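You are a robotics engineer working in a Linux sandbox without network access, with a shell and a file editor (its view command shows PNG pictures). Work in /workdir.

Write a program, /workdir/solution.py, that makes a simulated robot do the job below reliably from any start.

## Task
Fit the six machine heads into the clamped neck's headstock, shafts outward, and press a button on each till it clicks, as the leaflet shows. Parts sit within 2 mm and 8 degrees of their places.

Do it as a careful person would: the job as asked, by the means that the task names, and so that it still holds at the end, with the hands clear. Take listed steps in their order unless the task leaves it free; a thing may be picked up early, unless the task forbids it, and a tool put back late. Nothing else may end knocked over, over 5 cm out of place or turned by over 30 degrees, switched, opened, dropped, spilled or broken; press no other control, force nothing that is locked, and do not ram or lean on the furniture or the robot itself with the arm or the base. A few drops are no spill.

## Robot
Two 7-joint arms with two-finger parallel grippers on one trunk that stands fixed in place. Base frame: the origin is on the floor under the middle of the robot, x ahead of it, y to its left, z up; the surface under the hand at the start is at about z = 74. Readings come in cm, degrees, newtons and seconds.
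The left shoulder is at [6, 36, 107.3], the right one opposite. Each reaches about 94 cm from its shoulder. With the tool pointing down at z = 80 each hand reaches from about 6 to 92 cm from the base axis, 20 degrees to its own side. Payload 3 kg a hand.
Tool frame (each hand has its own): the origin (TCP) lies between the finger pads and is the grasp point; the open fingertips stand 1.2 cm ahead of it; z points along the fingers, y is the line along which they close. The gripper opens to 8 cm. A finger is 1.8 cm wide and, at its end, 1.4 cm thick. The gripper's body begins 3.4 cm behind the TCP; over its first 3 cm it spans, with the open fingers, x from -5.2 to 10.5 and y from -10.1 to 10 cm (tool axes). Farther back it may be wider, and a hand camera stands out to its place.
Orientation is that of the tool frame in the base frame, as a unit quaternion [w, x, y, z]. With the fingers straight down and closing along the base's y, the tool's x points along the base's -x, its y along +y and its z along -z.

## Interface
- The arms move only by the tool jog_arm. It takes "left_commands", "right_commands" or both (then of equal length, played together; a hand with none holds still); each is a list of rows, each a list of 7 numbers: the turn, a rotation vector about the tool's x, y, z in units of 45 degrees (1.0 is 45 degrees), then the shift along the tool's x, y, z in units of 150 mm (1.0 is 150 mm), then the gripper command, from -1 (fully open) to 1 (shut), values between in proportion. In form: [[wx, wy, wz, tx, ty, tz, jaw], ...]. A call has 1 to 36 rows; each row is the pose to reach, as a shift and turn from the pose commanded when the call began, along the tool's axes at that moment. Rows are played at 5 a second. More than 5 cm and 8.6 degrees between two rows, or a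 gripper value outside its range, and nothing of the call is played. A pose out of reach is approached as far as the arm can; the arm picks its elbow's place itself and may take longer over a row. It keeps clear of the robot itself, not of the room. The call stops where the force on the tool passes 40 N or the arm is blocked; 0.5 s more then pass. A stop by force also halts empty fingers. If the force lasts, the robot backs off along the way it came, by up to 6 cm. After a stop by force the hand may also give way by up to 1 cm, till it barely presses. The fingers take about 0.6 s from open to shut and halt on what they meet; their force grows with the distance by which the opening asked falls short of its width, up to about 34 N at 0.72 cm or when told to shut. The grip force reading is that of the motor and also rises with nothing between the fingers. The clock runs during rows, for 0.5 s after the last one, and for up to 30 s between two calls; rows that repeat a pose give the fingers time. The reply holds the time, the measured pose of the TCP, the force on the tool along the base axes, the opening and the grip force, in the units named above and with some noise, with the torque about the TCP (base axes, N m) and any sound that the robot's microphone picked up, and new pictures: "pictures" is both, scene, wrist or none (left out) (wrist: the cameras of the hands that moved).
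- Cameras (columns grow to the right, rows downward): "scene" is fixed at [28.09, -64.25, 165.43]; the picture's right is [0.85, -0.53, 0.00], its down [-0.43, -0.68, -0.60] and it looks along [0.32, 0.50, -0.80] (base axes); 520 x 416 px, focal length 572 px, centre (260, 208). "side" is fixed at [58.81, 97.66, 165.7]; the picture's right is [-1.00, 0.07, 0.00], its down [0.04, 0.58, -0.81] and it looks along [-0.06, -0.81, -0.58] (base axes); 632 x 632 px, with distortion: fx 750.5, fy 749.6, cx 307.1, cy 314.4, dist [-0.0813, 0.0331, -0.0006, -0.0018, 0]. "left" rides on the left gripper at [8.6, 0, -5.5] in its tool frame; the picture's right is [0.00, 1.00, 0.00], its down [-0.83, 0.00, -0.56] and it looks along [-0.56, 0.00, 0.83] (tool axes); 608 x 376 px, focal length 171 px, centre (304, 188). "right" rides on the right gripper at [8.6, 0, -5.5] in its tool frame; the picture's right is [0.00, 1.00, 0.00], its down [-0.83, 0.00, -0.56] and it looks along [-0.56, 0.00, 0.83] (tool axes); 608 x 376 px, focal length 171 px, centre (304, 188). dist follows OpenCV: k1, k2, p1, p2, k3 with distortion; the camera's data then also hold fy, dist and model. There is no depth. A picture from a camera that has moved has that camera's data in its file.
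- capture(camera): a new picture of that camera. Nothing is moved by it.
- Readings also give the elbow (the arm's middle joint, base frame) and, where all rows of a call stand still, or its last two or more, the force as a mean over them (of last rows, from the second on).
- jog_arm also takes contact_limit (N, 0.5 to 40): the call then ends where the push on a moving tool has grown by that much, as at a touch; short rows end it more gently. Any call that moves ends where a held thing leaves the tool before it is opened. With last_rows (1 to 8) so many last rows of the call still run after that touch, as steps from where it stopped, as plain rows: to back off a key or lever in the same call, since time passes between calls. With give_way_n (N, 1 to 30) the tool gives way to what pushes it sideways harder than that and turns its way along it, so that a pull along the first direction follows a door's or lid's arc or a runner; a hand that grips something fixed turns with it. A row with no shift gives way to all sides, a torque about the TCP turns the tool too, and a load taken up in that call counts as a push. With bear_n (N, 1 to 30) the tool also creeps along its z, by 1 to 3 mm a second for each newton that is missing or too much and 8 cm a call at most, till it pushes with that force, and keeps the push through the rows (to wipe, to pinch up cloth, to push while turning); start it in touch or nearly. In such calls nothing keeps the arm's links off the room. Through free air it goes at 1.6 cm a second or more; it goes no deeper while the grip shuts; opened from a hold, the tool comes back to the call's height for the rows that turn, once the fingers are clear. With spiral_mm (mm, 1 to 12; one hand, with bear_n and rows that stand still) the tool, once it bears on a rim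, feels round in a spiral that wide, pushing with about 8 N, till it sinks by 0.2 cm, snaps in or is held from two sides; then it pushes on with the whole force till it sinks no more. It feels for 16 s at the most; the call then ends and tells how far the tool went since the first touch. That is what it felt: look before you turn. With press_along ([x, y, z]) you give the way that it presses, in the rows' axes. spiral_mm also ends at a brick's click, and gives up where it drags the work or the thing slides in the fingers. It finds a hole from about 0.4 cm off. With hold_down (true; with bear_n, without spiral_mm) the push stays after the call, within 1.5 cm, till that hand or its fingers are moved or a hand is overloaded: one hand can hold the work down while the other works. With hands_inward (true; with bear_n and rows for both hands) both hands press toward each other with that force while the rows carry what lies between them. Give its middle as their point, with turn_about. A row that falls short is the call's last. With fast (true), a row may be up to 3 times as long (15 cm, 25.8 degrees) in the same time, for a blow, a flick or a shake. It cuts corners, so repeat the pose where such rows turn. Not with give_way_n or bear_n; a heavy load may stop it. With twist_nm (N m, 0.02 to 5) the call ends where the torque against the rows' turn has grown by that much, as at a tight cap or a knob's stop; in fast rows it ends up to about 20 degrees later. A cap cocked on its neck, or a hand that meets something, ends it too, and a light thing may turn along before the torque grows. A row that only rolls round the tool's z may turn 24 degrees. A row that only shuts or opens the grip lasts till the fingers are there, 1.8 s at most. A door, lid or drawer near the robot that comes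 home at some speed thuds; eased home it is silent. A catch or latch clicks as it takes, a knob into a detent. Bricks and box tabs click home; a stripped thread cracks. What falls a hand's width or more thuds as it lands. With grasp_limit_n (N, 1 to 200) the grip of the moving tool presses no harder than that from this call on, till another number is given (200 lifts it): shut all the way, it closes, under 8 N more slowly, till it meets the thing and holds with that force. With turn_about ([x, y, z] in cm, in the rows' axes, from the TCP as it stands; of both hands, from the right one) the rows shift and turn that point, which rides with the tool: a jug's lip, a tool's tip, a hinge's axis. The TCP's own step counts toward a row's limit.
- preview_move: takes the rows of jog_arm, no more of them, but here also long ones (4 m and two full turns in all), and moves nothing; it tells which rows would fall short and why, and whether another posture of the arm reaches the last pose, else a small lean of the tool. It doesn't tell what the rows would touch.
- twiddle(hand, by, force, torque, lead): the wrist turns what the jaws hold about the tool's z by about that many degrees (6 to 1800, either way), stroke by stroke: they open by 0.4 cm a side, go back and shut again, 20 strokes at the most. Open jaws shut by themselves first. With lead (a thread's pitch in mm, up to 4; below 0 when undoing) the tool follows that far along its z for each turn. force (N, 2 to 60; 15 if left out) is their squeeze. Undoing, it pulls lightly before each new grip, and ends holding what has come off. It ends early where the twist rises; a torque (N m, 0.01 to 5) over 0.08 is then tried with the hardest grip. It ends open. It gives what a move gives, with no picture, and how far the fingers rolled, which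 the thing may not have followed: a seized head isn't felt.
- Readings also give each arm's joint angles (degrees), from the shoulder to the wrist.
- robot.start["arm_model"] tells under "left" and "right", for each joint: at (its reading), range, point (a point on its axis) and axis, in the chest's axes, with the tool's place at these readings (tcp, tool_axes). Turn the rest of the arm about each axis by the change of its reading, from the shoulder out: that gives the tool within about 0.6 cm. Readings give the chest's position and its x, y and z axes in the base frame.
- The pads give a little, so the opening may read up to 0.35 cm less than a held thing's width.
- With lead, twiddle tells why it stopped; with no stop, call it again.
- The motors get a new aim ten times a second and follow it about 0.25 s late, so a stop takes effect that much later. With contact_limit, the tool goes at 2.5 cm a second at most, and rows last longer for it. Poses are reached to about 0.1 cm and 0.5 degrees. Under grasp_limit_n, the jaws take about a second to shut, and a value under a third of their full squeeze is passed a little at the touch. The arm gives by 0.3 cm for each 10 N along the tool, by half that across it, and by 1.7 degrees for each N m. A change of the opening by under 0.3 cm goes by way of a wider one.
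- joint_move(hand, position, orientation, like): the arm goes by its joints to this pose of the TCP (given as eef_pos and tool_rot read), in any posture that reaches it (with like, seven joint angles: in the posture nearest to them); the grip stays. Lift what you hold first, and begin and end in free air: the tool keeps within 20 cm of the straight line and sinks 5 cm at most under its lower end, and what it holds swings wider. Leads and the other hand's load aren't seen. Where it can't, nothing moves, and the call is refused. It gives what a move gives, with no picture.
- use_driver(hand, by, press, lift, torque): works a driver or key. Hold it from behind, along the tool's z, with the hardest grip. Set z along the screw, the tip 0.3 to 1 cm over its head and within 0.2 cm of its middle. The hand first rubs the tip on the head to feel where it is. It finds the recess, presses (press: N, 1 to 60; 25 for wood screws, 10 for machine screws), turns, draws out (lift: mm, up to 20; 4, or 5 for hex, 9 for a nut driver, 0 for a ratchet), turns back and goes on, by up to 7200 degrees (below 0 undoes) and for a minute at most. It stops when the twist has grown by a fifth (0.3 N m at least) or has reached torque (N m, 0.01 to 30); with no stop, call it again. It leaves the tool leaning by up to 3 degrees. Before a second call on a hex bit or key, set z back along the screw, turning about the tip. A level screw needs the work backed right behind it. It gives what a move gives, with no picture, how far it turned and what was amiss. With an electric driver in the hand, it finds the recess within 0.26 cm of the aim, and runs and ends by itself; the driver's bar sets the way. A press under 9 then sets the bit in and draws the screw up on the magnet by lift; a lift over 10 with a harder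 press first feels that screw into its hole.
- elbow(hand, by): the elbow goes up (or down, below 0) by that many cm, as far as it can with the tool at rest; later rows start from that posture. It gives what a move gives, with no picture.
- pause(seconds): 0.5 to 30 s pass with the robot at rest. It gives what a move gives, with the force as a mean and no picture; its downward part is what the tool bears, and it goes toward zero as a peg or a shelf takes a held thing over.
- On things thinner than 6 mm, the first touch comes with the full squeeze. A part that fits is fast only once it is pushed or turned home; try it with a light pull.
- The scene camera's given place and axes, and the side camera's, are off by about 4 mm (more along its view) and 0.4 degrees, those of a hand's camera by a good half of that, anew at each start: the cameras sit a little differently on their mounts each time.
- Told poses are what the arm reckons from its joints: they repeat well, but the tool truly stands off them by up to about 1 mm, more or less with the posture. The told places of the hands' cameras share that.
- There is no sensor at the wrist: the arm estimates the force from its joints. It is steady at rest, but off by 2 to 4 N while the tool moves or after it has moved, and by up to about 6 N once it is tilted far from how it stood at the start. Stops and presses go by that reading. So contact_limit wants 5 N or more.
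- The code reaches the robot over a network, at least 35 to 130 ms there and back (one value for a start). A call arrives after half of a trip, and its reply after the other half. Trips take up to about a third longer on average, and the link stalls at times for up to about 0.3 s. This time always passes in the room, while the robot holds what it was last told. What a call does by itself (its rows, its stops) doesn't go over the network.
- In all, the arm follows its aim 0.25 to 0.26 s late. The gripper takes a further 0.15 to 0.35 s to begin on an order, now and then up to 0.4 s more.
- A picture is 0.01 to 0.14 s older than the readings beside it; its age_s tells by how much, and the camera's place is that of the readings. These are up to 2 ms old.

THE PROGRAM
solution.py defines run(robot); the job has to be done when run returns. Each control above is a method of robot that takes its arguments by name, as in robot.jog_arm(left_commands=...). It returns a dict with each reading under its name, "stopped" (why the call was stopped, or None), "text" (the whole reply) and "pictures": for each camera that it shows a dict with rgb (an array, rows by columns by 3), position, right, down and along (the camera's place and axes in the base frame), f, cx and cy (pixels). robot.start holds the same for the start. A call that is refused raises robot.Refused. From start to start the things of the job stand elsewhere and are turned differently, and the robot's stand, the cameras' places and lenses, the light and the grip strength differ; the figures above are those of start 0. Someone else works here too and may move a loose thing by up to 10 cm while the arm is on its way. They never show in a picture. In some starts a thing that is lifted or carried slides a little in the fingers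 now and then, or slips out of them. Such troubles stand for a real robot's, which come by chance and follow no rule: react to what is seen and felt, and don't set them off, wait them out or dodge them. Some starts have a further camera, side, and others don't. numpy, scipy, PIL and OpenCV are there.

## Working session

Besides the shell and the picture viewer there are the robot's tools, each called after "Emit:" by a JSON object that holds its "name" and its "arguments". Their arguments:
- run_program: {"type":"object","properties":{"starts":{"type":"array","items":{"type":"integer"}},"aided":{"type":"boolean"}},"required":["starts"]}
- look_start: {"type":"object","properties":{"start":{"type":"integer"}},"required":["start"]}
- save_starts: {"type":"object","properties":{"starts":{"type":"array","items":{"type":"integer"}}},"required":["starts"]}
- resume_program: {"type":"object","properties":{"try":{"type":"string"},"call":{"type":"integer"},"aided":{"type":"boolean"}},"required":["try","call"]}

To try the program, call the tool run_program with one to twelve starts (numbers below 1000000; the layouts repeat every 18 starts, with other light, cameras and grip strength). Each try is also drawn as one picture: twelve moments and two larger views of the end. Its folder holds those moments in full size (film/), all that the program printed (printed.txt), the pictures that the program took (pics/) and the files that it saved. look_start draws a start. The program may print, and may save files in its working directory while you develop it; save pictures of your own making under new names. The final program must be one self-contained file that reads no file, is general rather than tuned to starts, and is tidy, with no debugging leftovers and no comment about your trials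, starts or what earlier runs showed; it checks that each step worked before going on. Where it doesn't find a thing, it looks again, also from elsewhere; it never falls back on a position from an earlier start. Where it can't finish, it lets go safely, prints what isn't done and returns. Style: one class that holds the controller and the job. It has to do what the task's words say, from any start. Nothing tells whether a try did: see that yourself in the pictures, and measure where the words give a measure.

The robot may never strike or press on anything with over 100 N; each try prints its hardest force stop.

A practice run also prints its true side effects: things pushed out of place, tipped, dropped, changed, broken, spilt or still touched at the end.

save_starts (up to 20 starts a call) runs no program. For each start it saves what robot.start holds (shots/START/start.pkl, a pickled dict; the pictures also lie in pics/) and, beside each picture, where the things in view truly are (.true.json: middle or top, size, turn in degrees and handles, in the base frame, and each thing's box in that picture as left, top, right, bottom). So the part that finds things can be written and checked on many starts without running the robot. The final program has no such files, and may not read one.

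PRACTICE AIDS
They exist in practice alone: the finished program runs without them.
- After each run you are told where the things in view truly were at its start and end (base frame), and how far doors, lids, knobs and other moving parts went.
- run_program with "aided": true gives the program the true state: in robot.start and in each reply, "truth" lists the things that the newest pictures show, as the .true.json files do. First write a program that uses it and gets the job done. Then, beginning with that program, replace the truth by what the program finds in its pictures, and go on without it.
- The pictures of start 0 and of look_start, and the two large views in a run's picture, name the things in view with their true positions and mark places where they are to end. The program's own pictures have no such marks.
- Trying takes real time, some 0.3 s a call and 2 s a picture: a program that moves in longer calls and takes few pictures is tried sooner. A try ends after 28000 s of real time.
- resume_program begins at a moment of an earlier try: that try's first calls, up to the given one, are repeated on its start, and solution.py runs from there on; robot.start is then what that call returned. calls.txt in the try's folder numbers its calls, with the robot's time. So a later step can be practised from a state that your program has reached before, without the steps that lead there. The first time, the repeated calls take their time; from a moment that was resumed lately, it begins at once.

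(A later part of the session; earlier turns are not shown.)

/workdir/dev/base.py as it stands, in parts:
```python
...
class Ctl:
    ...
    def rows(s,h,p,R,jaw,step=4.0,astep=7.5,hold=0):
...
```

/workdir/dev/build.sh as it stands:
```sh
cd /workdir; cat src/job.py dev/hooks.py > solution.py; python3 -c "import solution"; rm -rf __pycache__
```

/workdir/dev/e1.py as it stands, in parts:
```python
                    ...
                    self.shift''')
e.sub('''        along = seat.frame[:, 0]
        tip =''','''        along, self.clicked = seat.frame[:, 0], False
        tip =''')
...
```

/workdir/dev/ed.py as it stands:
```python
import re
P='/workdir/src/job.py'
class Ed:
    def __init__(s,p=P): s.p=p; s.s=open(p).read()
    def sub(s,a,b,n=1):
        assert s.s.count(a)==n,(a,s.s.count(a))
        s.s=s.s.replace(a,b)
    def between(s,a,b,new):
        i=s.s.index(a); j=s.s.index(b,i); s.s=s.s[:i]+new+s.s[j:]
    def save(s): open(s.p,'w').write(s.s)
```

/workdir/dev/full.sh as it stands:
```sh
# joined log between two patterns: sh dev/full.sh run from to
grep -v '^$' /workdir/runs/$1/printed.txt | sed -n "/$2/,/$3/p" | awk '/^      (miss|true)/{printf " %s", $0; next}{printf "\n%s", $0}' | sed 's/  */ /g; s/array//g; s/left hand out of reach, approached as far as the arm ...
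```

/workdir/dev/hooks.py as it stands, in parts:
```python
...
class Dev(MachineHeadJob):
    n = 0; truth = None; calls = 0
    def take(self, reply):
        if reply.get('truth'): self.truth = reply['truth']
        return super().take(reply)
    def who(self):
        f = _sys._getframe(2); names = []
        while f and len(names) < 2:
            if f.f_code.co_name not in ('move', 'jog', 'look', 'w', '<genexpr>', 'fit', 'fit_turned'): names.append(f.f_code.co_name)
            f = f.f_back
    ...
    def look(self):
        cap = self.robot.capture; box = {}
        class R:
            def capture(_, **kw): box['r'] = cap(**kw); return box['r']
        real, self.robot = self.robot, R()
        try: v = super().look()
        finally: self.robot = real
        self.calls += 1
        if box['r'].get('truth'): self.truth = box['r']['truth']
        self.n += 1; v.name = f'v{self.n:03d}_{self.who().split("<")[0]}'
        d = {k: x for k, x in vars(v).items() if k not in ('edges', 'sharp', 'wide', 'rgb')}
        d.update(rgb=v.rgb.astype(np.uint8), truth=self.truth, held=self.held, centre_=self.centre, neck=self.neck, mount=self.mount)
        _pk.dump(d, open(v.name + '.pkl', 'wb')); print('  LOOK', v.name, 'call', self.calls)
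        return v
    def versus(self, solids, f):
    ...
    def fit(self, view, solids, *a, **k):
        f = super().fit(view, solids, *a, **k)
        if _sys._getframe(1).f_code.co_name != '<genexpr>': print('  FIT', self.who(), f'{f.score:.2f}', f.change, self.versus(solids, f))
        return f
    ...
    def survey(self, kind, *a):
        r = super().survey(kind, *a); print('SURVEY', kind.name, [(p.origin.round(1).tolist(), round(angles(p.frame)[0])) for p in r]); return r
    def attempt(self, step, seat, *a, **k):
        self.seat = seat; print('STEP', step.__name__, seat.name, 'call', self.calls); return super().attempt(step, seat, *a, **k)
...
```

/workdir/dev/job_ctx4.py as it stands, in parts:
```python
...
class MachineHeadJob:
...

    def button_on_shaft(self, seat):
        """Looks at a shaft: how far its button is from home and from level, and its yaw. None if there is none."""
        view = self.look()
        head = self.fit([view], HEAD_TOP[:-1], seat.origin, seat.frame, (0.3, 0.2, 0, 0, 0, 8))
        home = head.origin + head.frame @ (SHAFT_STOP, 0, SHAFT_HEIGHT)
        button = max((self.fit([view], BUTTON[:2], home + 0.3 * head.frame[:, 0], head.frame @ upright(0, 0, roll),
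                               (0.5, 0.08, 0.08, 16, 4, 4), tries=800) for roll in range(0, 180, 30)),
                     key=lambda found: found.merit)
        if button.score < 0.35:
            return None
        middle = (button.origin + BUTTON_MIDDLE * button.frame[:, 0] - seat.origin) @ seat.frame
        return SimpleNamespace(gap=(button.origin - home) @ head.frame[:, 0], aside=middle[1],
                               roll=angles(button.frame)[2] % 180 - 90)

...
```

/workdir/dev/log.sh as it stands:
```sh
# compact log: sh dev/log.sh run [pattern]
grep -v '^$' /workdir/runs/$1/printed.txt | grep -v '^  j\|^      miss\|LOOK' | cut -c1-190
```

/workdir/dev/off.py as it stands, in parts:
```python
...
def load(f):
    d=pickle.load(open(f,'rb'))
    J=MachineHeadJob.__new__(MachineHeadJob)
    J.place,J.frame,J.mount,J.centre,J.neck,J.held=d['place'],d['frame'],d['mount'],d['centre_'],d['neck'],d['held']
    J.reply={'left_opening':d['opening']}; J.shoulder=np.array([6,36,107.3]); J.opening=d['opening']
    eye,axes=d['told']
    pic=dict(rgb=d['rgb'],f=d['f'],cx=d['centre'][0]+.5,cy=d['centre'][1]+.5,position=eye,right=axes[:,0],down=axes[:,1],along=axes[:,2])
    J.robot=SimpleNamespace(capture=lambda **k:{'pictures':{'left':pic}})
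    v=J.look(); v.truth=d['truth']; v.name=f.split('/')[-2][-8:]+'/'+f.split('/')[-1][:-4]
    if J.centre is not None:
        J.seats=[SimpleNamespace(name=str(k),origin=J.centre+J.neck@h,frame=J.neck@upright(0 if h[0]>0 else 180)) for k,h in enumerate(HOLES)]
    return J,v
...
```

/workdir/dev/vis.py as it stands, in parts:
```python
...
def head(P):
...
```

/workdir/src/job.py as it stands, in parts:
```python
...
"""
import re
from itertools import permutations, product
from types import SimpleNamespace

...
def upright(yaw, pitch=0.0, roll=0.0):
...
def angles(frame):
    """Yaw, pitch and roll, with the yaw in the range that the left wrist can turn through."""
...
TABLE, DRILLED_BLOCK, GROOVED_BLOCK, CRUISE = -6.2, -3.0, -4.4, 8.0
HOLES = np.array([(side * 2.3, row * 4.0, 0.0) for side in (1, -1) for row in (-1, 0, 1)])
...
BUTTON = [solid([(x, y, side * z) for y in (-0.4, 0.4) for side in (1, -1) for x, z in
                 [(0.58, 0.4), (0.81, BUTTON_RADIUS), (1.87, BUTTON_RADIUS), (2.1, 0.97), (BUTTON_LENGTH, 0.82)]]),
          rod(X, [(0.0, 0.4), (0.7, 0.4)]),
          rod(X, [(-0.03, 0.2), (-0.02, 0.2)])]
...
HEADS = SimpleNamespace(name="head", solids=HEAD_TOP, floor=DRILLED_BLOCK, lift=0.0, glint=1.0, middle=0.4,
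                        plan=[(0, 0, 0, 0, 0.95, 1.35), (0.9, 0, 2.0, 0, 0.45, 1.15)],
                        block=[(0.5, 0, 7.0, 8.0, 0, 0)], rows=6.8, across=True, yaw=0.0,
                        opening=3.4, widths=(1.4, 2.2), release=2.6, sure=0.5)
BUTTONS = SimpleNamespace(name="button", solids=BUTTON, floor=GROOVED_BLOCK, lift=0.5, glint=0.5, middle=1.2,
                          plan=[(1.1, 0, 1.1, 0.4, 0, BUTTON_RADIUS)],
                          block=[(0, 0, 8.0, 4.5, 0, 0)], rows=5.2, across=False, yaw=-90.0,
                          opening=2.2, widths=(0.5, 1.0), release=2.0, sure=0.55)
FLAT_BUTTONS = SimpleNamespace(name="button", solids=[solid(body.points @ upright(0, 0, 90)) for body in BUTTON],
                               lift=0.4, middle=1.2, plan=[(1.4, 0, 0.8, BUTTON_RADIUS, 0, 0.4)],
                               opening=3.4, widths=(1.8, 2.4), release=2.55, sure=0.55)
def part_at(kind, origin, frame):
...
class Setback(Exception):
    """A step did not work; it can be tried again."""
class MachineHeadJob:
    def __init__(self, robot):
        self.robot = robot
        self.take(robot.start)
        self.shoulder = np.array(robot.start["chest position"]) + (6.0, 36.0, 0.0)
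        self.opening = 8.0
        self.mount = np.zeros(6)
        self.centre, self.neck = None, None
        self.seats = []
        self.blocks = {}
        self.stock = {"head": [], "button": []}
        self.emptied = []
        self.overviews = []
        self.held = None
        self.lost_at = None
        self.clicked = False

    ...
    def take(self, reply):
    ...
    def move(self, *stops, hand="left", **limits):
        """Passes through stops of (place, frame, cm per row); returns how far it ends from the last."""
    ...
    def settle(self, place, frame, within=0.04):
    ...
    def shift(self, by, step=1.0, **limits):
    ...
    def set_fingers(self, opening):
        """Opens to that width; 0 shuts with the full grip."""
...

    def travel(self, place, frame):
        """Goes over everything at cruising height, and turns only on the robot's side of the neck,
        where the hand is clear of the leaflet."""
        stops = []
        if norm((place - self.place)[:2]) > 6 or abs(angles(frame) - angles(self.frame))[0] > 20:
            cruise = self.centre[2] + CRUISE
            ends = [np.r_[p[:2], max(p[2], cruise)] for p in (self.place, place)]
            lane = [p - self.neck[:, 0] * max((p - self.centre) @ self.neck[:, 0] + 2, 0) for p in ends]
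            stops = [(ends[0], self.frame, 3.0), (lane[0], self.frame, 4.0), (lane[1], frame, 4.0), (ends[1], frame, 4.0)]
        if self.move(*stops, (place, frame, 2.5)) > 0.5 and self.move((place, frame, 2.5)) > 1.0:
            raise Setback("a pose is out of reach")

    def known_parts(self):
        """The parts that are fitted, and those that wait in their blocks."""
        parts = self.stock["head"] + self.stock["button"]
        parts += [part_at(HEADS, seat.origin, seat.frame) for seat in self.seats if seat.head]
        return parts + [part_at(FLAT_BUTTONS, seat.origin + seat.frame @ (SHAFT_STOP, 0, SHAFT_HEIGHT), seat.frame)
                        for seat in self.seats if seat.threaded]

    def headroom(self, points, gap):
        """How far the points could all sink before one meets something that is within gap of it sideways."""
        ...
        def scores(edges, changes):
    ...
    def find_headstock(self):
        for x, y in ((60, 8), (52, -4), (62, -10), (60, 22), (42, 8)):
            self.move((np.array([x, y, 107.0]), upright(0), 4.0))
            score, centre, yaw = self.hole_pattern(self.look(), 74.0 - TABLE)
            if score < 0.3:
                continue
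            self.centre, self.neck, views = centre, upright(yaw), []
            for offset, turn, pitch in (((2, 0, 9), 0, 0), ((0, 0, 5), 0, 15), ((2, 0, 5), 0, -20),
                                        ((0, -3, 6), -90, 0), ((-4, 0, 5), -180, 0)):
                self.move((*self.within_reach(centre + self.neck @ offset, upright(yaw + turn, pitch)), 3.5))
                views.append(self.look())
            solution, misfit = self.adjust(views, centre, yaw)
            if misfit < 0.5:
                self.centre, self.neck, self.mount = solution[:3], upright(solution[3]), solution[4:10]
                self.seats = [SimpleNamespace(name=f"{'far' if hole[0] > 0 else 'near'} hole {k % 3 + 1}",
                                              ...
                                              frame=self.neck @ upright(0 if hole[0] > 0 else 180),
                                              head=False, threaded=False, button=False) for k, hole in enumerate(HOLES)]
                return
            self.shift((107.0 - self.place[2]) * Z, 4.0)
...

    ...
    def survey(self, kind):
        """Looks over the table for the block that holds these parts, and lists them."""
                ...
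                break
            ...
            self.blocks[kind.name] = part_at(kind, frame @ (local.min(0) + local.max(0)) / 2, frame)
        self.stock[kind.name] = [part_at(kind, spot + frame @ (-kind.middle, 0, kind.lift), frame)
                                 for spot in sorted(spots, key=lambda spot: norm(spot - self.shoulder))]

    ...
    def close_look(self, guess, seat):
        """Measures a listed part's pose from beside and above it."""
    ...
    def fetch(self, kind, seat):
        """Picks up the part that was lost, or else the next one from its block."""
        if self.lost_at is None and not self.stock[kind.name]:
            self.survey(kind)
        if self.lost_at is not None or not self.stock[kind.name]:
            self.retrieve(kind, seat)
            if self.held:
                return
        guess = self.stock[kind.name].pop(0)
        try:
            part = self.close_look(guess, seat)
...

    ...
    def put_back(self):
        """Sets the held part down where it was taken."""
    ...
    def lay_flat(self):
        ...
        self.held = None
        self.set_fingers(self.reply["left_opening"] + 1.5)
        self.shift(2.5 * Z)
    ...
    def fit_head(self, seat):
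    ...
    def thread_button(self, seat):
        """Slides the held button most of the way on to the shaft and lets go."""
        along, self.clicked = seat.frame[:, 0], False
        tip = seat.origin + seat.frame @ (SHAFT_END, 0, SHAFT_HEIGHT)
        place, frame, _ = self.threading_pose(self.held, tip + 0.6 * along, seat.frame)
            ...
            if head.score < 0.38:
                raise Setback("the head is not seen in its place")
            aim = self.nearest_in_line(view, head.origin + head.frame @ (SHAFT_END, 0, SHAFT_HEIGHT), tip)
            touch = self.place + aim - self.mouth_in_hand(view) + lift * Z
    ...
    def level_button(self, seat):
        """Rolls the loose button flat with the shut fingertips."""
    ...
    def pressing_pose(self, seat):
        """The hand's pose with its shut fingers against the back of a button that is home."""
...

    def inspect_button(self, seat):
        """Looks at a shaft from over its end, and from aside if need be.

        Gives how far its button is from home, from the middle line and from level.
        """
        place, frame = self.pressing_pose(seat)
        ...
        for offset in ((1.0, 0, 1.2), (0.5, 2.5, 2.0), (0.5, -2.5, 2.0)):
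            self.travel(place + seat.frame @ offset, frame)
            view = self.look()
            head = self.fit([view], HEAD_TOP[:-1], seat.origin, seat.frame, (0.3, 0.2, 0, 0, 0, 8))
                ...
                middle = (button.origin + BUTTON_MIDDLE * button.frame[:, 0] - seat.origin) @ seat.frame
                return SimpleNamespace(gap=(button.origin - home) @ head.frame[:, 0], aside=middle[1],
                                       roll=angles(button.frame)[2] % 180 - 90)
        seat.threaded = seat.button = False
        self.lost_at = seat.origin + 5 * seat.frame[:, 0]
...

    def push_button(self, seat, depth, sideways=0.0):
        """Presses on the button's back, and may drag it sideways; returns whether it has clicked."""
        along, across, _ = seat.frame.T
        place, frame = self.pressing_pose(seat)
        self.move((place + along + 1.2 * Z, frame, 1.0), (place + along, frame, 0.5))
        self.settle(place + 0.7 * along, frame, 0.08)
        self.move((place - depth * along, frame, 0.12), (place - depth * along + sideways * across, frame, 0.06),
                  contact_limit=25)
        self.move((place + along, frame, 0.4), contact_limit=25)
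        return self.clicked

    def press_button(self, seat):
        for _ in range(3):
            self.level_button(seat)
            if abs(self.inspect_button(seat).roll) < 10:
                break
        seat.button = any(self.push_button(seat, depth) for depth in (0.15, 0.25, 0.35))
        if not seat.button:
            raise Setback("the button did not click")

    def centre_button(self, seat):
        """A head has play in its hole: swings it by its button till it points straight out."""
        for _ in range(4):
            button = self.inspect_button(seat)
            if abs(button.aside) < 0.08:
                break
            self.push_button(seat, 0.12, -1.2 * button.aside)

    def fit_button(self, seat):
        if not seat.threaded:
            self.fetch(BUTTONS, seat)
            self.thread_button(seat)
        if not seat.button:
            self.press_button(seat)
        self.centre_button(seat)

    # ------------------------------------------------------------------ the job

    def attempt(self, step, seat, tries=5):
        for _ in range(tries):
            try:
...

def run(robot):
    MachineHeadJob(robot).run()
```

```bash
cd /workdir/dev && cat > e5.py <<'E'
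from ed import Ed
e=Ed()
e.between('    def travel(self','    def known_parts(','''    def travel(self, place, frame, over=0.0):
        """Goes up, across and down. Longer ways lead over everything at cruising height, and the hand
        turns only on the robot's side of the neck, where it is clear of the leaflet."""
        far = norm((place - self.place)[:2]) > 6 or abs(angles(frame) - angles(self.frame))[0] > 20
        level = self.centre[2] + CRUISE if far else max(self.place[2], place[2] + over)
        ends = [np.r_[p[:2], max(p[2], level)] for p in (self.place, place)]
        step, lane = 1.0, []
        if far:
            step, outward = 3.0, self.neck[:, 0]
            lane = [(end - outward * max((end - self.centre) @ outward + 2, 0), turn, 4.0)
                    for end, turn in zip(ends, (self.frame, frame))]
        goal = (place, frame, min(step, 2.5))
        if self.move((ends[0], self.frame, step), *lane, (ends[1], frame, step + 1), goal) > 0.5 and self.move(goal) > 1.0:
            raise Setback("a pose is out of reach")

''')
e.sub('''        self.stock[kind.name] = [part_at(kind, spot + frame''','''        if kind.name not in self.blocks:
            raise Setback(f"the block with the {kind.name}s was not found")
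        self.stock[kind.name] = [part_at(kind, spot + frame''')
e.sub('''        if self.lost_at is None and not self.stock[kind.name]:
''','''        if self.held:
            self.put_back()
        if self.lost_at is None and not self.stock[kind.name]:
''')
e.sub('''                raise Setback("the head is not seen in its place")
''','''                seat.head, self.lost_at = False, seat.origin
                raise Setback("the head is not seen in its place")
''')
e.sub('''        along, self.clicked = seat.frame[:, 0], False
''','''        along = seat.frame[:, 0]
''')
e.sub('''            self.travel(place + seat.frame @ offset, frame)
''','''            self.travel(place + seat.frame @ offset, frame, over=1.0)
''')
e.sub('''        Gives how far its button is from home, from the middle line and from level.
''','''        Gives how far its button is from the middle line and from level.
''')
e.sub('''                return SimpleNamespace(gap=(button.origin - home) @ head.frame[:, 0], aside=middle[1],
                                       roll=angles(button.frame)[2] % 180 - 90)
''','''                return SimpleNamespace(aside=middle[1], roll=angles(button.frame)[2] % 180 - 90)
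''')
e.between('    def push_button(self','def run(robot)','''    def push_button(self, seat, depth, sideways=0.0):
        """Presses on the button's back, and may drag it sideways."""
        along, across, _ = seat.frame.T
        place, frame = self.pressing_pose(seat)
        self.travel(place + along, frame)
        self.settle(place + 0.7 * along, frame, 0.08)
        self.move((place - depth * along, frame, 0.12), (place - depth * along + sideways * across, frame, 0.06),
                  contact_limit=25)
        self.move((place + along, frame, 0.4), contact_limit=25)

    def fit_button(self, seat):
        """Sees to it that the seat's button is on, level and clicked home, and that it points straight out."""
        if not seat.head:
            self.fit_head(seat)
        self.clicked, depth = seat.button, 0.15
        if not seat.threaded:
            self.fetch(BUTTONS, seat)
            self.thread_button(seat)
            self.level_button(seat)
        for tolerance in np.linspace(0.12 if seat.button else 0.07, 0.15, 8):
            button = self.inspect_button(seat)
            if abs(button.roll) > 10:
                self.level_button(seat)
            elif not self.clicked:
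                self.push_button(seat, depth)
                depth = min(depth + 0.1, 0.35)
            elif abs(button.aside) > tolerance:
                self.push_button(seat, 0.12, -1.2 * button.aside)  # the head has play in its hole and swings along
            else:
                return
            seat.button = self.clicked
        raise Setback("the button does not sit straight" if self.clicked else "the button did not click")

    # ------------------------------------------------------------------ the job

    def attempt(self, step, seat):
        """Repeats a step till it works, or till there have been too many setbacks at this seat."""
        while len(seat.setbacks) < 7:
            try:
                return step(seat)
            except Setback as setback:
                seat.setbacks.append(setback)
                print(f"{seat.name}: {setback}")
                with suppress(Setback):
                    self.shift(np.clip(self.centre[2] + CRUISE - self.place[2], 0, 4) * Z, contact_limit=20)

    def run(self):
        try:
            self.move((np.array([24.0, -46.0, 113.0]), upright(0), 4.0), hand="right")
            self.find_headstock()
            self.survey(HEADS)
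            self.survey(BUTTONS)
            for step in (self.fit_head, self.fit_button, self.fit_button):  # the last round checks the work
                for seat in self.seats:
                    self.attempt(step, seat)
            if self.held:
                self.put_back()
            self.travel(self.centre + self.neck @ (-15, 15, 25), self.neck)
        except Setback as setback:
            print(f"Stopped: {setback}.")
        undone = [f"the {name} at {seat.name}" for seat in self.seats for name in ("head", "button")
                  if not getattr(seat, name) or len(seat.setbacks) == 7]
        print("All six heads and buttons are fitted." if self.seats and not undone else
              f"Not done: {', '.join(undone) or 'all heads and buttons'}.")


''')
e.sub('''                                              head=False, threaded=False, button=False) for k, hole in enumerate(HOLES)]
''','''                                              head=False, threaded=False, button=False, setbacks=[])
                              for k, hole in enumerate(HOLES)]
''')
e.sub('import re\n','import re\nfrom contextlib import suppress\n')
e.sub('''        self.held = None
        self.set_fingers(self.reply["left_opening"] + 1.5)''','''        self.set_fingers(self.reply["left_opening"] + 1.5)''')
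e.save()

h=Ed('/workdir/dev/hooks.py')
h.sub('''    def button_on_shaft(self, seat):
        b = super().button_on_shaft(seat);''','''    def inspect_button(self, seat):
        b = super().inspect_button(seat);''')
h.sub('''        r = super().survey(kind, *a); print('SURVEY', kind.name, [(p.origin.round(1).tolist(), round(angles(p.frame)[0])) for p in r]); return r
''','''        super().survey(kind, *a); b = self.blocks[kind.name]
        print('SURVEY', kind.name, 'block', b.origin, round(angles(b.frame)[0]), [p.origin[:2].round(1).tolist() for p in self.stock[kind.name]])
    def examine(self, kind, spot):
        print('EXAMINE', kind.name, (spot - self.centre) @ self.neck, 'call', self.calls); self.quiet = True
        try: r = super().examine(kind, spot)
        finally: self.quiet = False
        f = self.best; print('  STRAYFIT', r is not None, f'{f.score:.2f}', (f.origin - self.centre) @ self.neck, angles(f.frame).round(), self.versus(kind.solids, f)); return r
    def seize(self, b):
        super().seize(b); print('  SEIZED', angles(self.frame).round(), self.reply['left_opening'])
''')
h.sub('''        if _sys._getframe(1).f_code.co_name != '<genexpr>': print(''','''        if self.quiet:
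            if k.get('stages') == 1 or f.merit > self.best.merit or a[2][0] < self.best.sp: self.best = f; f.sp = a[2][0]
        elif solids[0] is BUTTON[0] and len(solids) == 2: self.scores.append(round(float(f.score), 2))
        elif _sys._getframe(1).f_code.co_name != '<genexpr>': print(''')
h.sub("n = 0; truth = None; calls = 0","n = 0; truth = None; calls = 0; quiet = False; scores = []")
h.sub("        b = super().inspect_button(seat); print('  SHAFT', seat.name,","        self.scores = []\n        try: b = super().inspect_button(seat)\n        except Setback: print('  SHAFT none', self.scores); raise\n        print('  SHAFT', seat.name, [max(self.scores[i:i + 6]) for i in range(0, len(self.scores), 6)],")
h.sub("d.update(rgb=","d.update(known=[(p.kind.name, p.kind is FLAT_BUTTONS, p.origin, p.frame) for p in self.known_parts()], blocks={k: (b.origin, b.frame) for k, b in self.blocks.items()}, rgb=")
h.sub("held=self.held,","held=self.held and SimpleNamespace(origin=self.held.origin, frame=self.held.frame, flat=self.held.kind is FLAT_BUTTONS),")
h.sub("class R:\n","class R:\n            Refused = self.robot.Refused\n")
h.save()
E
python3 e5.py; cd ..; sh dev/build.sh; sed -i 's/    J.reply={/    J.stock={"head":[],"button":[]}; J.seats=[]; J.overviews=[]; J.blocks={k:part_at(HEADS if k=="head" else BUTTONS,*b) for k,b in d.get("blocks",{}).items()}\n    J.known_parts=lambda:[part_at(HEADS if n=="head" else FLAT_BUTTONS if fl else BUTTONS,o,fr) for n,fl,o,fr in d.get("known",[])]\n    J.reply={/' dev/off.py; grep -n "J.stock" dev/off.py
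```

```text
12:    J.stock={"head":[],"button":[]}; J.seats=[]; J.overviews=[]; J.blocks={k:part_at(HEADS if k=="head" else BUTTONS,*b) for k,b in d.get("blocks",{}).items()}
```

Emit:
{"name": "run_program", "arguments": {"starts": [4,11], "aided": true}}

```text
start 4: the program ran to its end; ended at 633 s after 350 calls; force stops 0; side effects: none; picture: runs/019_start4/film.png
truly, at the start (base frame, cm): machine head middle [48.9, 14.6, 76.6], turned -110.0 degrees; machine head middle [47.1, 9.8, 76.6], turned -110.0 degrees; machine head middle [45.3, 4.9, 76.6], turned -110.0 degrees; machine head middle [55.3, 12.3, 76.6], turned -110.0 degrees; machine head middle [53.5, 7.4, 76.6], turned -110.0 degrees; machine head middle [51.6, 2.5, 76.6], turned -110.0 degrees; tuning button middle [72.6, 22.9, 76.3], turned -92.0 degrees; tuning button middle [72.5, 17.7, 76.3], turned -92.0 degrees; tuning button middle [72.3, 12.5, 76.3], turned -92.0 degrees; tuning button middle [77.8, 22.7, 76.3], turned -92.0 degrees; tuning button middle [77.7, 17.5, 76.3], turned -92.0 degrees; tuning button middle [77.5, 12.3, 76.3], turned -92.0 degrees
truly, at the end (base frame, cm): machine head middle [68.9, -6.0, 79.6], turned -90.0 degrees; machine head middle [68.9, -2.0, 79.6], turned -89.0 degrees; machine head middle [68.9, 2.0, 79.6], turned -91.0 degrees; machine head middle [62.5, -6.0, 79.6], turned 89.0 degrees; machine head middle [62.5, -2.0, 79.6], turned 90.0 degrees; machine head middle [62.5, 2.0, 79.6], turned 89.0 degrees; tuning button middle [71.4, -6.0, 80.9], turned 90.0 degrees; tuning button middle [71.4, -2.0, 80.9], turned 91.0 degrees; tuning button middle [71.4, 2.0, 80.9], turned 89.0 degrees; tuning button middle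 [60.0, -6.0, 80.9], turned 89.0 degrees; tuning button middle [60.0, -2.0, 80.9], turned 90.0 degrees; tuning button middle [60.0, 2.0, 80.9], turned 89.0 degrees; drilled walnut block middle [50.3, 8.5, 75.6], turned -110.0 degrees; grooved walnut block middle [75.1, 17.6, 74.9], turned -92.0 degrees

start 11: the program ran to its end; ended at 567 s after 328 calls; force stops 0; side effects: none; picture: runs/019_start11/film.png
truly, at the start (base frame, cm): machine head middle [53.9, 12.7, 76.6], turned -83.0 degrees; machine head middle [54.5, 7.6, 76.6], turned -83.0 degrees; machine head middle [55.1, 2.4, 76.6], turned -83.0 degrees; machine head middle [60.7, 13.5, 76.6], turned -83.0 degrees; machine head middle [61.3, 8.4, 76.6], turned -83.0 degrees; machine head middle [61.9, 3.2, 76.6], turned -83.0 degrees; tuning button middle [75.1, 16.6, 76.3], turned -59.0 degrees; tuning button middle [77.8, 12.1, 76.3], turned -59.0 degrees; tuning button middle [80.5, 7.7, 76.3], turned -59.0 degrees; tuning button middle [79.6, 19.3, 76.3], turned -59.0 degrees; tuning button middle [82.3, 14.8, 76.3], turned -59.0 degrees; tuning button middle [85.0, 10.4, 76.3], turned -59.0 degrees; drilled walnut block middle [58.0, 8.0, 75.6], turned -83.0 degrees
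truly, at the end (base frame, cm): machine head middle [68.9, -16.0, 79.6], turned -89.0 degrees; machine head middle [68.9, -12.0, 79.6], turned -91.0 degrees; machine head middle [62.5, -16.0, 79.6], turned 89.0 degrees; machine head middle [68.9, -8.0, 79.6], turned -90.0 degrees; machine head middle [62.5, -12.0, 79.6], turned 89.0 degrees; machine head middle [62.5, -8.0, 79.6], turned 89.0 degrees; tuning button middle [71.4, -15.9, 80.9], turned 91.0 degrees; tuning button middle [71.4, -8.0, 80.9], turned 90.0 degrees; tuning button middle [60.0, -12.0, 80.9], turned 89.0 degrees; tuning button middle [71.5, -12.0, 80.9], turned 89.0 degrees; tuning button middle [60.0, -15.9, 80.9], turned 89.0 degrees; tuning button middle [60.0, -7.9, 80.9], turned 89.0 degrees; drilled walnut block middle [58.0, 8.0, 75.6], turned -83.0 degrees; grooved walnut block middle [79.4, 13.4, 74.9], turned -64.0 degrees
```

```bash
cd /workdir && sh dev/log.sh 019_start11 | grep -v 'FIT\b' | cut -c1-170 | sed -n '1,12p;/fit_button/,$p' | head -120
```

```text
HOLES (np.float32(0.7069056), array([ 65.66, -11.85,  80.2 ]), np.float64(0.0))
NECK [ 65.66 -11.97  80.15   0.19] [ 0.03 -0.02 -0.03] [-0.2  -0.21  0.03] [0.46] 0.27
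SIGHT [[53.4, 12.6, 78.1], [53.9, 7.4, 78.1], [54.6, 2.2, 78.0], [60.0, 13.4, 77.9], [60.5, 8.2, 78.1], [61.2, 3.1, 78.1], [62.1, -4.4, 75.0], [75.4, 16.5, 76.4], [77.9, 
SURVEY head block [57.32  7.83 77.15] 7 [[53.0, 12.5], [53.5, 7.4], [59.7, 13.4], [54.2, 2.2], [60.1, 8.2], [60.8, 3.0]]
SIGHT [[62.0, -4.4, 75.1], [75.1, 16.5, 76.6], [77.8, 12.0, 76.7], [79.4, 19.1, 76.7], [80.4, 7.7, 76.7], [82.3, 14.8, 76.5], [85.1, 10.4, 76.4], [86.2, -42.4, 77.4]]
SURVEY button block [80.09 13.48 75.75] -59 [[74.5, 17.5], [78.8, 20.1], [77.2, 13.0], [81.6, 15.8], [79.8, 8.7], [84.5, 11.5]]
STEP fit_head far hole 1 call 22
  FLIP [0.87, 0.52]
  FITT close_look<fetch 0.58 [ 0.08  0.07  0.    0.    0.   -1.23] [5.9 0.  0. ] | est-true [ 0.04  0.   -0.08] yaw -1 tilt 90 span 3.9
  FITT head_in_hand<insert_head 0.39 [-0.06  0.    0.26  0.    1.32 -5.43] [ 6.7  1.4 -0.1] | est-true [ 0.01 -0.   -0.06] yaw -0 tilt 90 span 4.0
  FITT head_in_seat<true_head 0.54 [ 0.07 -0.03  0.    0.    0.   -0.04] [0.2 0.  0. ] | est-true [ 0.03  0.01 -0.08] yaw 0 tilt 90 span 4.0
STEP fit_head far hole 2 call 37
STEP fit_button far hole 1 call 138
  FLIP [1.32, 1.25]
  FITT close_look<fetch 0.80 [0.   0.02 0.   0.   0.   0.6 ] [-58.4   0.    0. ] | est-true [-0.   -0.01 -0.05] yaw -89 tilt 90 span 2.2
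      true travel []
      true thread_button [(array([ 5.03, -0.05,  0.65]), -89.0, 90, [79.7, 82.0])]
      true settle [(array([ 5.03, -0.05,  0.85]), -89.0, 90, [79.8, 82.1])]
      true settle [(array([ 4.73, -0.05,  0.75]), -89.0, 90, [79.7, 82.1])]
      true settle [(array([ 4.63, -0.05,  0.85]), -87.0, 89, [79.8, 82.2])]
      true settle [(array([ 4.63, -0.05,  0.85]), -89.0, 90, [79.8, 82.2])]
      true thread_button [(array([ 3.63, -0.15,  0.85]), -89.0, 90, [79.8, 82.1])]
      true travel [(array([ 3.63, -0.15,  0.75]), -91.0, 90, [79.7, 82.1])]
      true level_button [(array([ 3.63, -0.15,  0.75]), 89.0, 90, [80.5, 81.3])]
  SHAFT far hole 1 [0.51] {'aside': -0.14, 'roll': 1.55} [(array([ 3.63, -0.15,  0.75]), 89.0, 90, [80.5, 81.3])]
      true travel [(array([ 3.63, -0.15,  0.75]), 89.0, 90, [80.5, 81.3])]
      true settle [(array([ 3.63, -0.15,  0.75]), 89.0, 90, [80.5, 81.3])]
      true push_button [(array([ 3.43, -0.05,  0.75]), 90.0, 90, [80.5, 81.4])]
      true push_button [(array([ 3.43, -0.15,  0.75]), 89.0, 90, [80.5, 81.4])]
  SHAFT far hole 1 [0.51] {'aside': -0.12, 'roll': -1.03} [(array([ 3.43, -0.15,  0.75]), 89.0, 90, [80.5, 81.4])]
      true travel [(array([ 3.43, -0.15,  0.75]), 89.0, 90, [80.5, 81.4])]
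      true settle [(array([ 3.43, -0.15,  0.75]), 89.0, 90, [80.5, 81.4])]
      true push_button [(array([3.43, 0.05, 0.85]), 92.0, 90, [80.6, 81.4])]
      true push_button [(array([3.43, 0.05, 0.75]), 91.0, 90, [80.5, 81.4])]
  SHAFT far hole 1 [0.54] {'aside': 0.02, 'roll': -1.35} [(array([3.43, 0.05, 0.75]), 91.0, 90, [80.5, 81.4])]
STEP fit_button far hole 2 call 172
  FLIP [1.29, 1.09]
  FITT close_look<fetch 0.81 [-0.    0.22  0.    0.    0.    0.67] [-58.3   0.    0. ] | est-true [-0.05 -0.08 -0.05] yaw -89 tilt 90 span 2.2
      true travel []
      true thread_button [(array([4.94, 0.05, 0.85]), -89.0, 90, [79.8, 82.1])]
      true settle [(array([ 4.94, -0.05,  0.75]), -90.0, 90, [79.7, 82.0])]
      true settle [(array([ 4.74, -0.05,  0.85]), -90.0, 90, [79.8, 82.2])]
      true settle [(array([ 4.64, -0.05,  0.85]), -90.0, 90, [79.8, 82.2])]
      true settle [(array([ 4.64, -0.15,  0.85]), -90.0, 90, [79.8, 82.1])]
      true thread_button [(array([ 3.64, -0.05,  0.75]), -89.0, 90, [79.7, 82.1])]
      true travel [(array([ 3.64, -0.05,  0.75]), -91.0, 90, [79.7, 82.1])]
      true level_button [(array([ 3.64, -0.05,  0.75]), 89.0, 91, [80.5, 81.3])]
  SHAFT far hole 2 [0.56] {'aside': -0.06, 'roll': 0.63} [(array([ 3.64, -0.05,  0.75]), 89.0, 91, [80.5, 81.3])]
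      true travel [(array([ 3.64, -0.05,  0.75]), 89.0, 91, [80.5, 81.3])]
      true settle [(array([ 3.64, -0.05,  0.75]), 89.0, 91, [80.5, 81.3])]
      true push_button [(array([ 3.44, -0.05,  0.85]), 90.0, 90, [80.5, 81.4])]
      true push_button [(array([ 3.54, -0.05,  0.75]), 89.0, 90, [80.5, 81.4])]
  SHAFT far hole 2 [0.58] {'aside': -0.05, 'roll': 0.8} [(array([ 3.54, -0.05,  0.75]), 89.0, 90, [80.5, 81.4])]
STEP fit_button far hole 3 call 200
  FLIP [1.32, 1.1]
  FITT close_look<fetch 0.82 [-0.45 -0.45  0.    0.    0.   -3.91] [-62.9   0.    0. ] | est-true [-0.1  -0.1  -0.05] yaw -88 tilt 90 span 2.2
      true travel []
      true thread_button [(array([5.05, 0.05, 0.85]), -89.0, 90, [79.8, 82.1])]
      true settle [(array([5.05, 0.05, 0.85]), -89.0, 90, [79.8, 82.1])]
      true settle [(array([ 4.65, -0.05,  0.85]), -89.0, 90, [79.8, 82.1])]
      true settle [(array([ 4.65, -0.05,  0.85]), -89.0, 90, [79.8, 82.1])]
      true thread_button [(array([ 3.65, -0.05,  0.85]), -89.0, 90, [79.8, 82.1])]
      true travel [(array([3.65, 0.05, 0.75]), -93.0, 91, [79.7, 82.1])]
      true level_button [(array([ 3.65, -0.05,  0.75]), 90.0, 91, [80.5, 81.3])]
  SHAFT far hole 3 [0.55] {'aside': -0.02, 'roll': -2.04} [(array([ 3.65, -0.05,  0.75]), 90.0, 91, [80.5, 81.3])]
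      true travel [(array([ 3.65, -0.05,  0.75]), 90.0, 91, [80.5, 81.3])]
      true settle [(array([ 3.65, -0.05,  0.75]), 90.0, 91, [80.5, 81.3])]
      true settle [(array([ 3.65, -0.05,  0.75]), 90.0, 91, [80.5, 81.3])]
      true settle [(array([ 3.65, -0.05,  0.75]), 90.0, 91, [80.5, 81.3])]
      true push_button [(array([3.45, 0.05, 0.95]), 91.0, 89, [80.6, 81.5])]
      true push_button [(array([ 3.45, -0.05,  0.75]), 90.0, 90, [80.5, 81.4])]
  SHAFT far hole 3 [0.63] {'aside': -0.02, 'roll': -2.7} [(array([ 3.45, -0.05,  0.75]), 90.0, 90, [80.5, 81.4])]
STEP fit_button near hole 1 call 229
  FLIP [1.28, 1.12]
  FITT close_look<fetch 0.80 [-0.01 -0.54  0.    0.    0.   -4.6 ] [-63.6   0.    0. ] | est-true [-0.01 -0.04 -0.05] yaw -56 tilt 90 span 2.2
      true travel []
      true thread_button [(array([5.07, 0.1 , 0.65]), 65.0, 90, [79.7, 81.9])]
      true settle [(array([5.07, 0.  , 0.75]), -82.0, 90, [79.8, 82.0])]
      true settle [(array([4.77, 0.01, 0.75]), 67.0, 90, [79.8, 82.0])]
      true settle [(array([4.67, 0.01, 0.75]), 67.0, 90, [79.8, 82.0])]
      true settle [(array([ 4.67, -0.09,  0.75]), 67.0, 90, [79.8, 82.0])]
      true thread_button [(array([ 3.67, -0.09,  0.75]), 68.0, 90, [79.8, 82.0])]
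      true travel [(array([ 3.67, -0.09,  0.75]), 0.0, 91, [79.8, 82.0])]
      true level_button [(array([ 3.67, -0.09,  0.75]), 89.0, 90, [80.5, 81.3])]
  SHAFT near hole 1 [0.58] {'aside': -0.07, 'roll': 0.56} [(array([ 3.67, -0.09,  0.75]), 89.0, 90, [80.5, 81.3])]
      true travel [(array([ 3.67, -0.09,  0.75]), 89.0, 90, [80.5, 81.3])]
      true settle [(array([ 3.67, -0.09,  0.75]), 89.0, 90, [80.5, 81.3])]
      true push_button [(array([ 3.37, -0.09,  0.75]), 89.0, 90, [80.5, 81.4])]
      true push_button [(array([ 3.37, -0.09,  0.75]), 89.0, 90, [80.5, 81.4])]
  SHAFT near hole 1 [0.63] {'aside': -0.08, 'roll': 0.43} [(array([ 3.37, -0.09,  0.75]), 89.0, 90, [80.5, 81.4])]
STEP fit_button near hole 2 call 257
  FLIP [1.23, 1.08]
  FITT close_look<fetch 0.82 [-0.37 -0.88  0.    0.    0.   -4.41] [-63.4   0.    0. ] | est-true [-0.11 -0.06 -0.05] yaw -89 tilt 90 span 2.2
      true travel []
      true thread_button [(array([5.06, 0.1 , 0.85]), 157.0, 90, [79.9, 82.1])]
      true settle [(array([4.96, 0.  , 0.85]), -122.0, 90, [79.9, 82.1])]
      true settle [(array([4.66, 0.01, 0.65]), 33.0, 90, [79.7, 81.9])]
      true settle [(array([4.66, 0.01, 0.85]), 159.0, 90, [79.9, 82.1])]
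      true settle [(array([4.56, 0.01, 0.75]), -121.0, 90, [79.8, 82.0])]
      true thread_button [(array([ 3.56, -0.09,  0.75]), 157.0, 90, [79.8, 82.0])]
      true travel [(array([ 3.56, -0.09,  0.75]), -28.0, 90, [79.8, 82.0])]
      true level_button [(array([3.56, 0.01, 0.75]), 89.0, 91, [80.5, 81.3])]
  SHAFT near hole 2 [0.57] {'aside': -0.03, 'roll': 1.28} [(array([3.56, 0.01, 0.75]), 89.0, 91, [80.5, 81.3])]
      true travel [(array([3.56, 0.01, 0.75]), 89.0, 91, [80.5, 81.3])]
      true settle [(array([3.56, 0.01, 0.75]), 89.0, 91, [80.5, 81.3])]
      true push_button [(array([3.36, 0.01, 0.85]), 89.0, 90, [80.5, 81.4])]
      true push_button [(array([3.36, 0.01, 0.75]), 89.0, 90, [80.5, 81.4])]
  SHAFT near hole 2 [0.54] {'aside': 0.01, 'roll': 1.02} [(array([3.36, 0.01, 0.75]), 89.0, 90, [80.5, 81.4])]
STEP fit_button near hole 3 call 285
  FLIP [1.15, 1.01]
  FITT close_look<fetch 0.78 [ 0.01 -1.13  0.    0.    0.   -5.45] [-64.5   0.    0. ] | est-true [-0.09 -0.09 -0.05] yaw 89 tilt 90 span 2.2
      true travel []
      true thread_button [(array([5.05, 0.  , 0.75]), -40.0, 91, [79.8, 82.0])]
      true settle [(array([5.05, 0.  , 0.75]), -61.0, 90, [79.8, 82.0])]
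      true settle [(array([ 4.65, -0.09,  0.75]), -59.0, 90, [79.8, 82.0])]
      true thread_button [(array([ 3.65, -0.09,  0.85]), -56.0, 90, [79.9, 82.1])]
      true travel [(array([ 3.65, -0.09,  0.75]), -54.0, 90, [79.8, 82.0])]
      true level_button [(array([ 3.65, -0.09,  0.75]), 89.0, 90, [80.5, 81.3])]
  SHAFT near hole 3 [0.55] {'aside': -0.09, 'roll': 0.95} [(array([ 3.65, -0.09,  0.75]), 89.0, 90, [80.5, 81.3])]
      true travel [(array([ 3.65, -0.09,  0.75]), 89.0, 90, [80.5, 81.3])]
```

```bash
cd /workdir && sed -i "s/| cut -c1-190/| grep -v '^      true' | cut -c1-190/" dev/log.sh; sh dev/full.sh 019_start11 'STEP fit_button far hole 2' 'thread_button' 200 | head -20;  sh dev/full.sh 019_start11 'STEP fit_button far hole 3' 'thread_button' 200 | head -20; python3 - <<'E'
import pickle,glob
for f in sorted(glob.glob('/workdir/runs/019_start11/v*close_look.pkl'))[12:]:
    import sys; sys.path.insert(0,'/workdir/src')
    d=pickle.load(open(f,'rb'))
    print(f[-22:],[(t['centre'],t['yaw']) for t in d['truth'] if 'grooved' in t['name']])
E
```

```text
STEP fit_button far hole 2 call 172
 j173 t287 travel<close_look n20 [73.44 15.31 83.77] [-59. -0. -0.3] F [ 0.3 -0.4 1.4] op 2.2 miss [-0.03 -0.03 -0.03]
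 LOOK v044_close_look call 174
 j175 t289 close_look<fetch n4 [79.42 19.03 81.76] [-59. -0. -0.3] F [-2. 0. 0.3] op 2.2 miss [-0.05 0.09 -0.04]
 LOOK v045_close_look call 176
 FLIP [1.29, 1.09]
 FITT close_look<fetch 0.81 [-0. 0.22 0. 0. 0. 0.67] [-58.3 0. 0. ] | est-true [-0.05 -0.08 -0.05] yaw -89 tilt 90 span 2.2
 FIT close_look<fetch 0.81 [-0.02 0. 0. 0. 0. -0.75] | est-true [-0.06 -0.08 -0.05] yaw 90 tilt 90 span 2.2
 j177 t291 settle<pinch n4 [79.64 19.07 79.26] [-58.9 0.2 0.4] F [-0.8 -0.6 0.8] op 2.2 miss [-0. -0.01 0.06]
 j178 t293 pinch<grasp n6 [79.68 19.05 77.33] [-59.3 -0.1 0.1] F [-0.3 -0.2 1.7] op 2.2 miss [ 0.04 -0.03 0.03]
 j179 t294 set_fingers<pinch n2 [79.69 19.06 77.35] [-59.5 -0.1 0.1] F [-0. 0.3 1.5] op 0.75 
 j180 t295 shift<fetch n3 [79.68 19. 78.81] [-59.4 -0.2 0.1] F [-0.1 -1.7 -0.2] op 0.75 miss [-0.01 -0.06 -0.04]
 j181 t301 travel<thread_button n24 [ 73.45 -11.55 84.42] [ 0.1 -0.1 -19.9] F [-0.5 -0.3 -0.3] op 0.75 
STEP fit_button far hole 2 call 315
 j316 t543 travel<inspect_button n8 [ 74.26 -11.92 83.09] [ -0.2 -14.8 0. ] F [0.4 0. 0.6] op 0.0 miss [0.02 0.02 0.08]
 LOOK v070_inspect_button call 317
 FIT inspect_button<inspect_button 0.73 [ 0.09 -0.01 0. 0. 0. -0.79] | est-true [ 0.04 0.02 -0.08] yaw 0 tilt 90 span 4.0
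 SHAFT far hole 2 [0.52] {'aside': -0.05, 'roll': 1.65} [(([ 3.54, -0.05, 0.75]), 89.0, 90, [80.5, 81.4])]
STEP fit_button far hole 3 call 317

STEP fit_button far hole 3 call 200
 j201 t337 travel<close_look n20 [71.85 8.28 83.76] [-59. -0.1 -0.2] F [ 0. -0.1 2.2] op 2.2 miss [-0.07 0.04 -0.04]
 LOOK v049_close_look call 202
 j203 t338 close_look<fetch n4 [77.9 11.88 81.78] [-59.1 0.2 0.1] F [1. 0.9 0.3] op 2.2 miss [-0.02 0.03 -0.02]
 LOOK v050_close_look call 204
 FLIP [1.32, 1.1]
 FITT close_look<fetch 0.82 [-0.45 -0.45 0. 0. 0. -3.91] [-62.9 0. 0. ] | est-true [-0.1 -0.1 -0.05] yaw -88 tilt 90 span 2.2
 FIT close_look<fetch 0.80 [ 0.02 -0. 0. 0. 0. -0.74] | est-true [-0.08 -0.1 -0.05] yaw -89 tilt 90 span 2.2
 j205 t340 settle<pinch n4 [77.33 11.89 79.19] [-63.6 -0.2 -0.1] F [0.6 0.1 0. ] op 2.2 miss [ 0.03 -0.08 -0.01]
 j206 t342 pinch<grasp n6 [77.29 11.99 77.31] [-63.6 -0.2 -0.1] F [ 0.4 -0.9 -0.6] op 2.2 miss [-0.01 0.02 0.01]
 j207 t343 set_fingers<pinch n2 [77.31 12.03 77.32] [-63.6 0.1 0.1] F [ 0.3 -0.3 -1.1] op 0.75 
 j208 t345 shift<fetch n3 [77.26 12.03 78.74] [-63.6 0.1 -0.1] F [ 1.4 -0.7 1.1] op 0.75 miss [-0.05 0. -0.08]
 j209 t350 travel<thread_button n23 [73.22 -7.85 84.5 ] [-0.2 -0. -7.9] F [ 0.3 0.3 -0.2] op 0.75 
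STEP fit_button far hole 3 call 317
 j318 t545 travel<inspect_button n6 [74.28 -7.91 82.9 ] [ 0.5 -6.3 -0.3] F [ 0.2 0. -0.2] op 0.0 miss [-0.05 0.03 0.01]
 LOOK v071_inspect_button call 319
 FIT inspect_button<inspect_button 0.71 [ 0.04 -0.01 0. 0. 0. -0.38] | est-true [-0.02 0.02 -0.08] yaw -0 tilt 90 span 4.0
 SHAFT far hole 3 [0.6] {'aside': -0.01, 'roll': 0.36} [(([ 3.45, -0.05, 0.75]), 90.0, 90, [80.5, 81.4])]
STEP fit_button near hole 1 call 319
11/v038_close_look.pkl [([80.1, 13.5, 74.9], -59.0)]
11/v039_close_look.pkl [([80.1, 13.5, 74.9], -59.0)]
11/v044_close_look.pkl [([80.0, 13.5, 74.9], -59.0)]
11/v045_close_look.pkl [([80.0, 13.5, 74.9], -59.0)]
11/v049_close_look.pkl [([79.6, 13.4, 74.9], -63.0)]
11/v050_close_look.pkl [([79.6, 13.4, 74.9], -63.0)]
11/v054_close_look.pkl [([79.5, 13.4, 74.9], -63.0)]
11/v055_close_look.pkl [([79.5, 13.4, 74.9], -63.0)]
11/v059_close_look.pkl [([79.5, 13.4, 74.9], -63.0)]
11/v060_close_look.pkl [([79.5, 13.4, 74.9], -63.0)]
11/v064_close_look.pkl [([79.5, 13.4, 74.9], -63.0)]
11/v065_close_look.pkl [([79.5, 13.4, 74.9], -63.0)]
```

```bash
cd /workdir && cat > dev/blk.py <<'E'
import pickle,glob,sys,numpy as np
for d in sorted(glob.glob('/workdir/runs/'+sys.argv[1])):
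    out={}
    for f in sorted(glob.glob(d+'/v*.pkl')):
        for t in pickle.load(open(f,'rb'))['truth'] or []:
            if 'block' in t['name'] or 'leaflet' in t['name']:
                p=np.r_[t['centre'][:2],t['yaw']]; k=t['name'][:7]
                if k in out and (np.linalg.norm((p-out[k][0])[:2])>.25 or abs(p[2]-out[k][0][2])>1.5): out[k][1].append((f.split('/')[-1][:4],(p-out[k][0]).round(1).tolist()))
                out.setdefault(k,[p,[]])[0]=p
    print(d[-11:],{k:v[1] for k,v in out.items() if v[1]})
E
python3 dev/blk.py '01[569]_*'
```

```text
015_start11 {}
015_start12 {}
015_start17 {}
/015_start6 {}
016_start10 {}
016_start13 {}
016_start14 {}
016_start15 {}
016_start16 {}
/016_start2 {}
/016_start3 {}
/016_start4 {}
/016_start5 {}
/016_start7 {}
/016_start8 {}
/016_start9 {}
019_start11 {'grooved': [('v046', [-0.4, -0.1, -4.0])]}
/019_start4 {}
```

```bash
cd /workdir && cat > dev/exp4.py <<'E'


# ======================= experiment: forced drops with recovery =======================
DROP = dict(button=1.0, head=0.0)
class Exp(Dev):
    drop = False
    def jog(self, rows, hand='left', **limits):
        if self.drop and self.held and len(rows) > 14:
            self.drop = False
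            k = int(self.rng.integers(3, len(rows) + 1))
            jaw = 1 - (self.reply['left_opening'] + 1.0) / 4
            cmds = [[*map(float, r), 1.0 if i < k - 3 else jaw] for i, r in enumerate(rows[:k])]
            self.take(self.robot.jog_arm(left_commands=cmds)); self.calls += 1
            print('DROP at', (self.place - self.centre).round(1), 'row', k, 'of', len(rows))
            self.held, self.lost_at = None, self.place
            raise Setback('forced drop')
        super().jog(rows, hand, **limits)
    def fetch(self, kind, seat):
        super().fetch(kind, seat)
        if (kind.name, seat.name) not in self.tried and self.rng.random() < DROP[kind.name]: self.drop = True
        self.tried.add((kind.name, seat.name))
    def sightings(self, *a):
        r = MachineHeadJob.sightings(self, *a); print('SIGHT', np.round(a, 1), [((p - self.centre) @ self.neck).round(1).tolist() for p in r]); return r
    def find_stray(self, kind, near):
        r = super().find_stray(kind, near)
        for t in self.truth or []:
            if kind.name in t['name'] and all(norm(p.origin + p.frame @ ((.89, 0, -.63) if p.kind is HEADS else (1.1, 0, 0)) - t['centre']) > 1.0 for p in self.known_parts()):
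                print('  TRUE STRAY', ((np.array(t['centre']) - self.centre) @ self.neck).round(1), t['yaw'], t['tilt'], np.round(np.array(t['foot_top_z']) - self.centre[2], 1))
        return r
    def run(self):
        self.tried = set()
        self.rng = np.random.default_rng(int(abs(self.robot.start['pictures']['scene']['position'][0]) * 1000))
        super().run()
def run(robot):
    job = Exp(robot)
    try: job.run()
    except Exception: print('CRASH', _tb.format_exc())
    print('END', [(int(s.head), int(s.button)) for s in job.seats], 't', job.reply['t'], 'cpu', round(_time.process_time()))
    print('\n' * 3000)
E
cat src/job.py dev/hooks.py dev/exp4.py > solution.py
```

```text
(no output)
```

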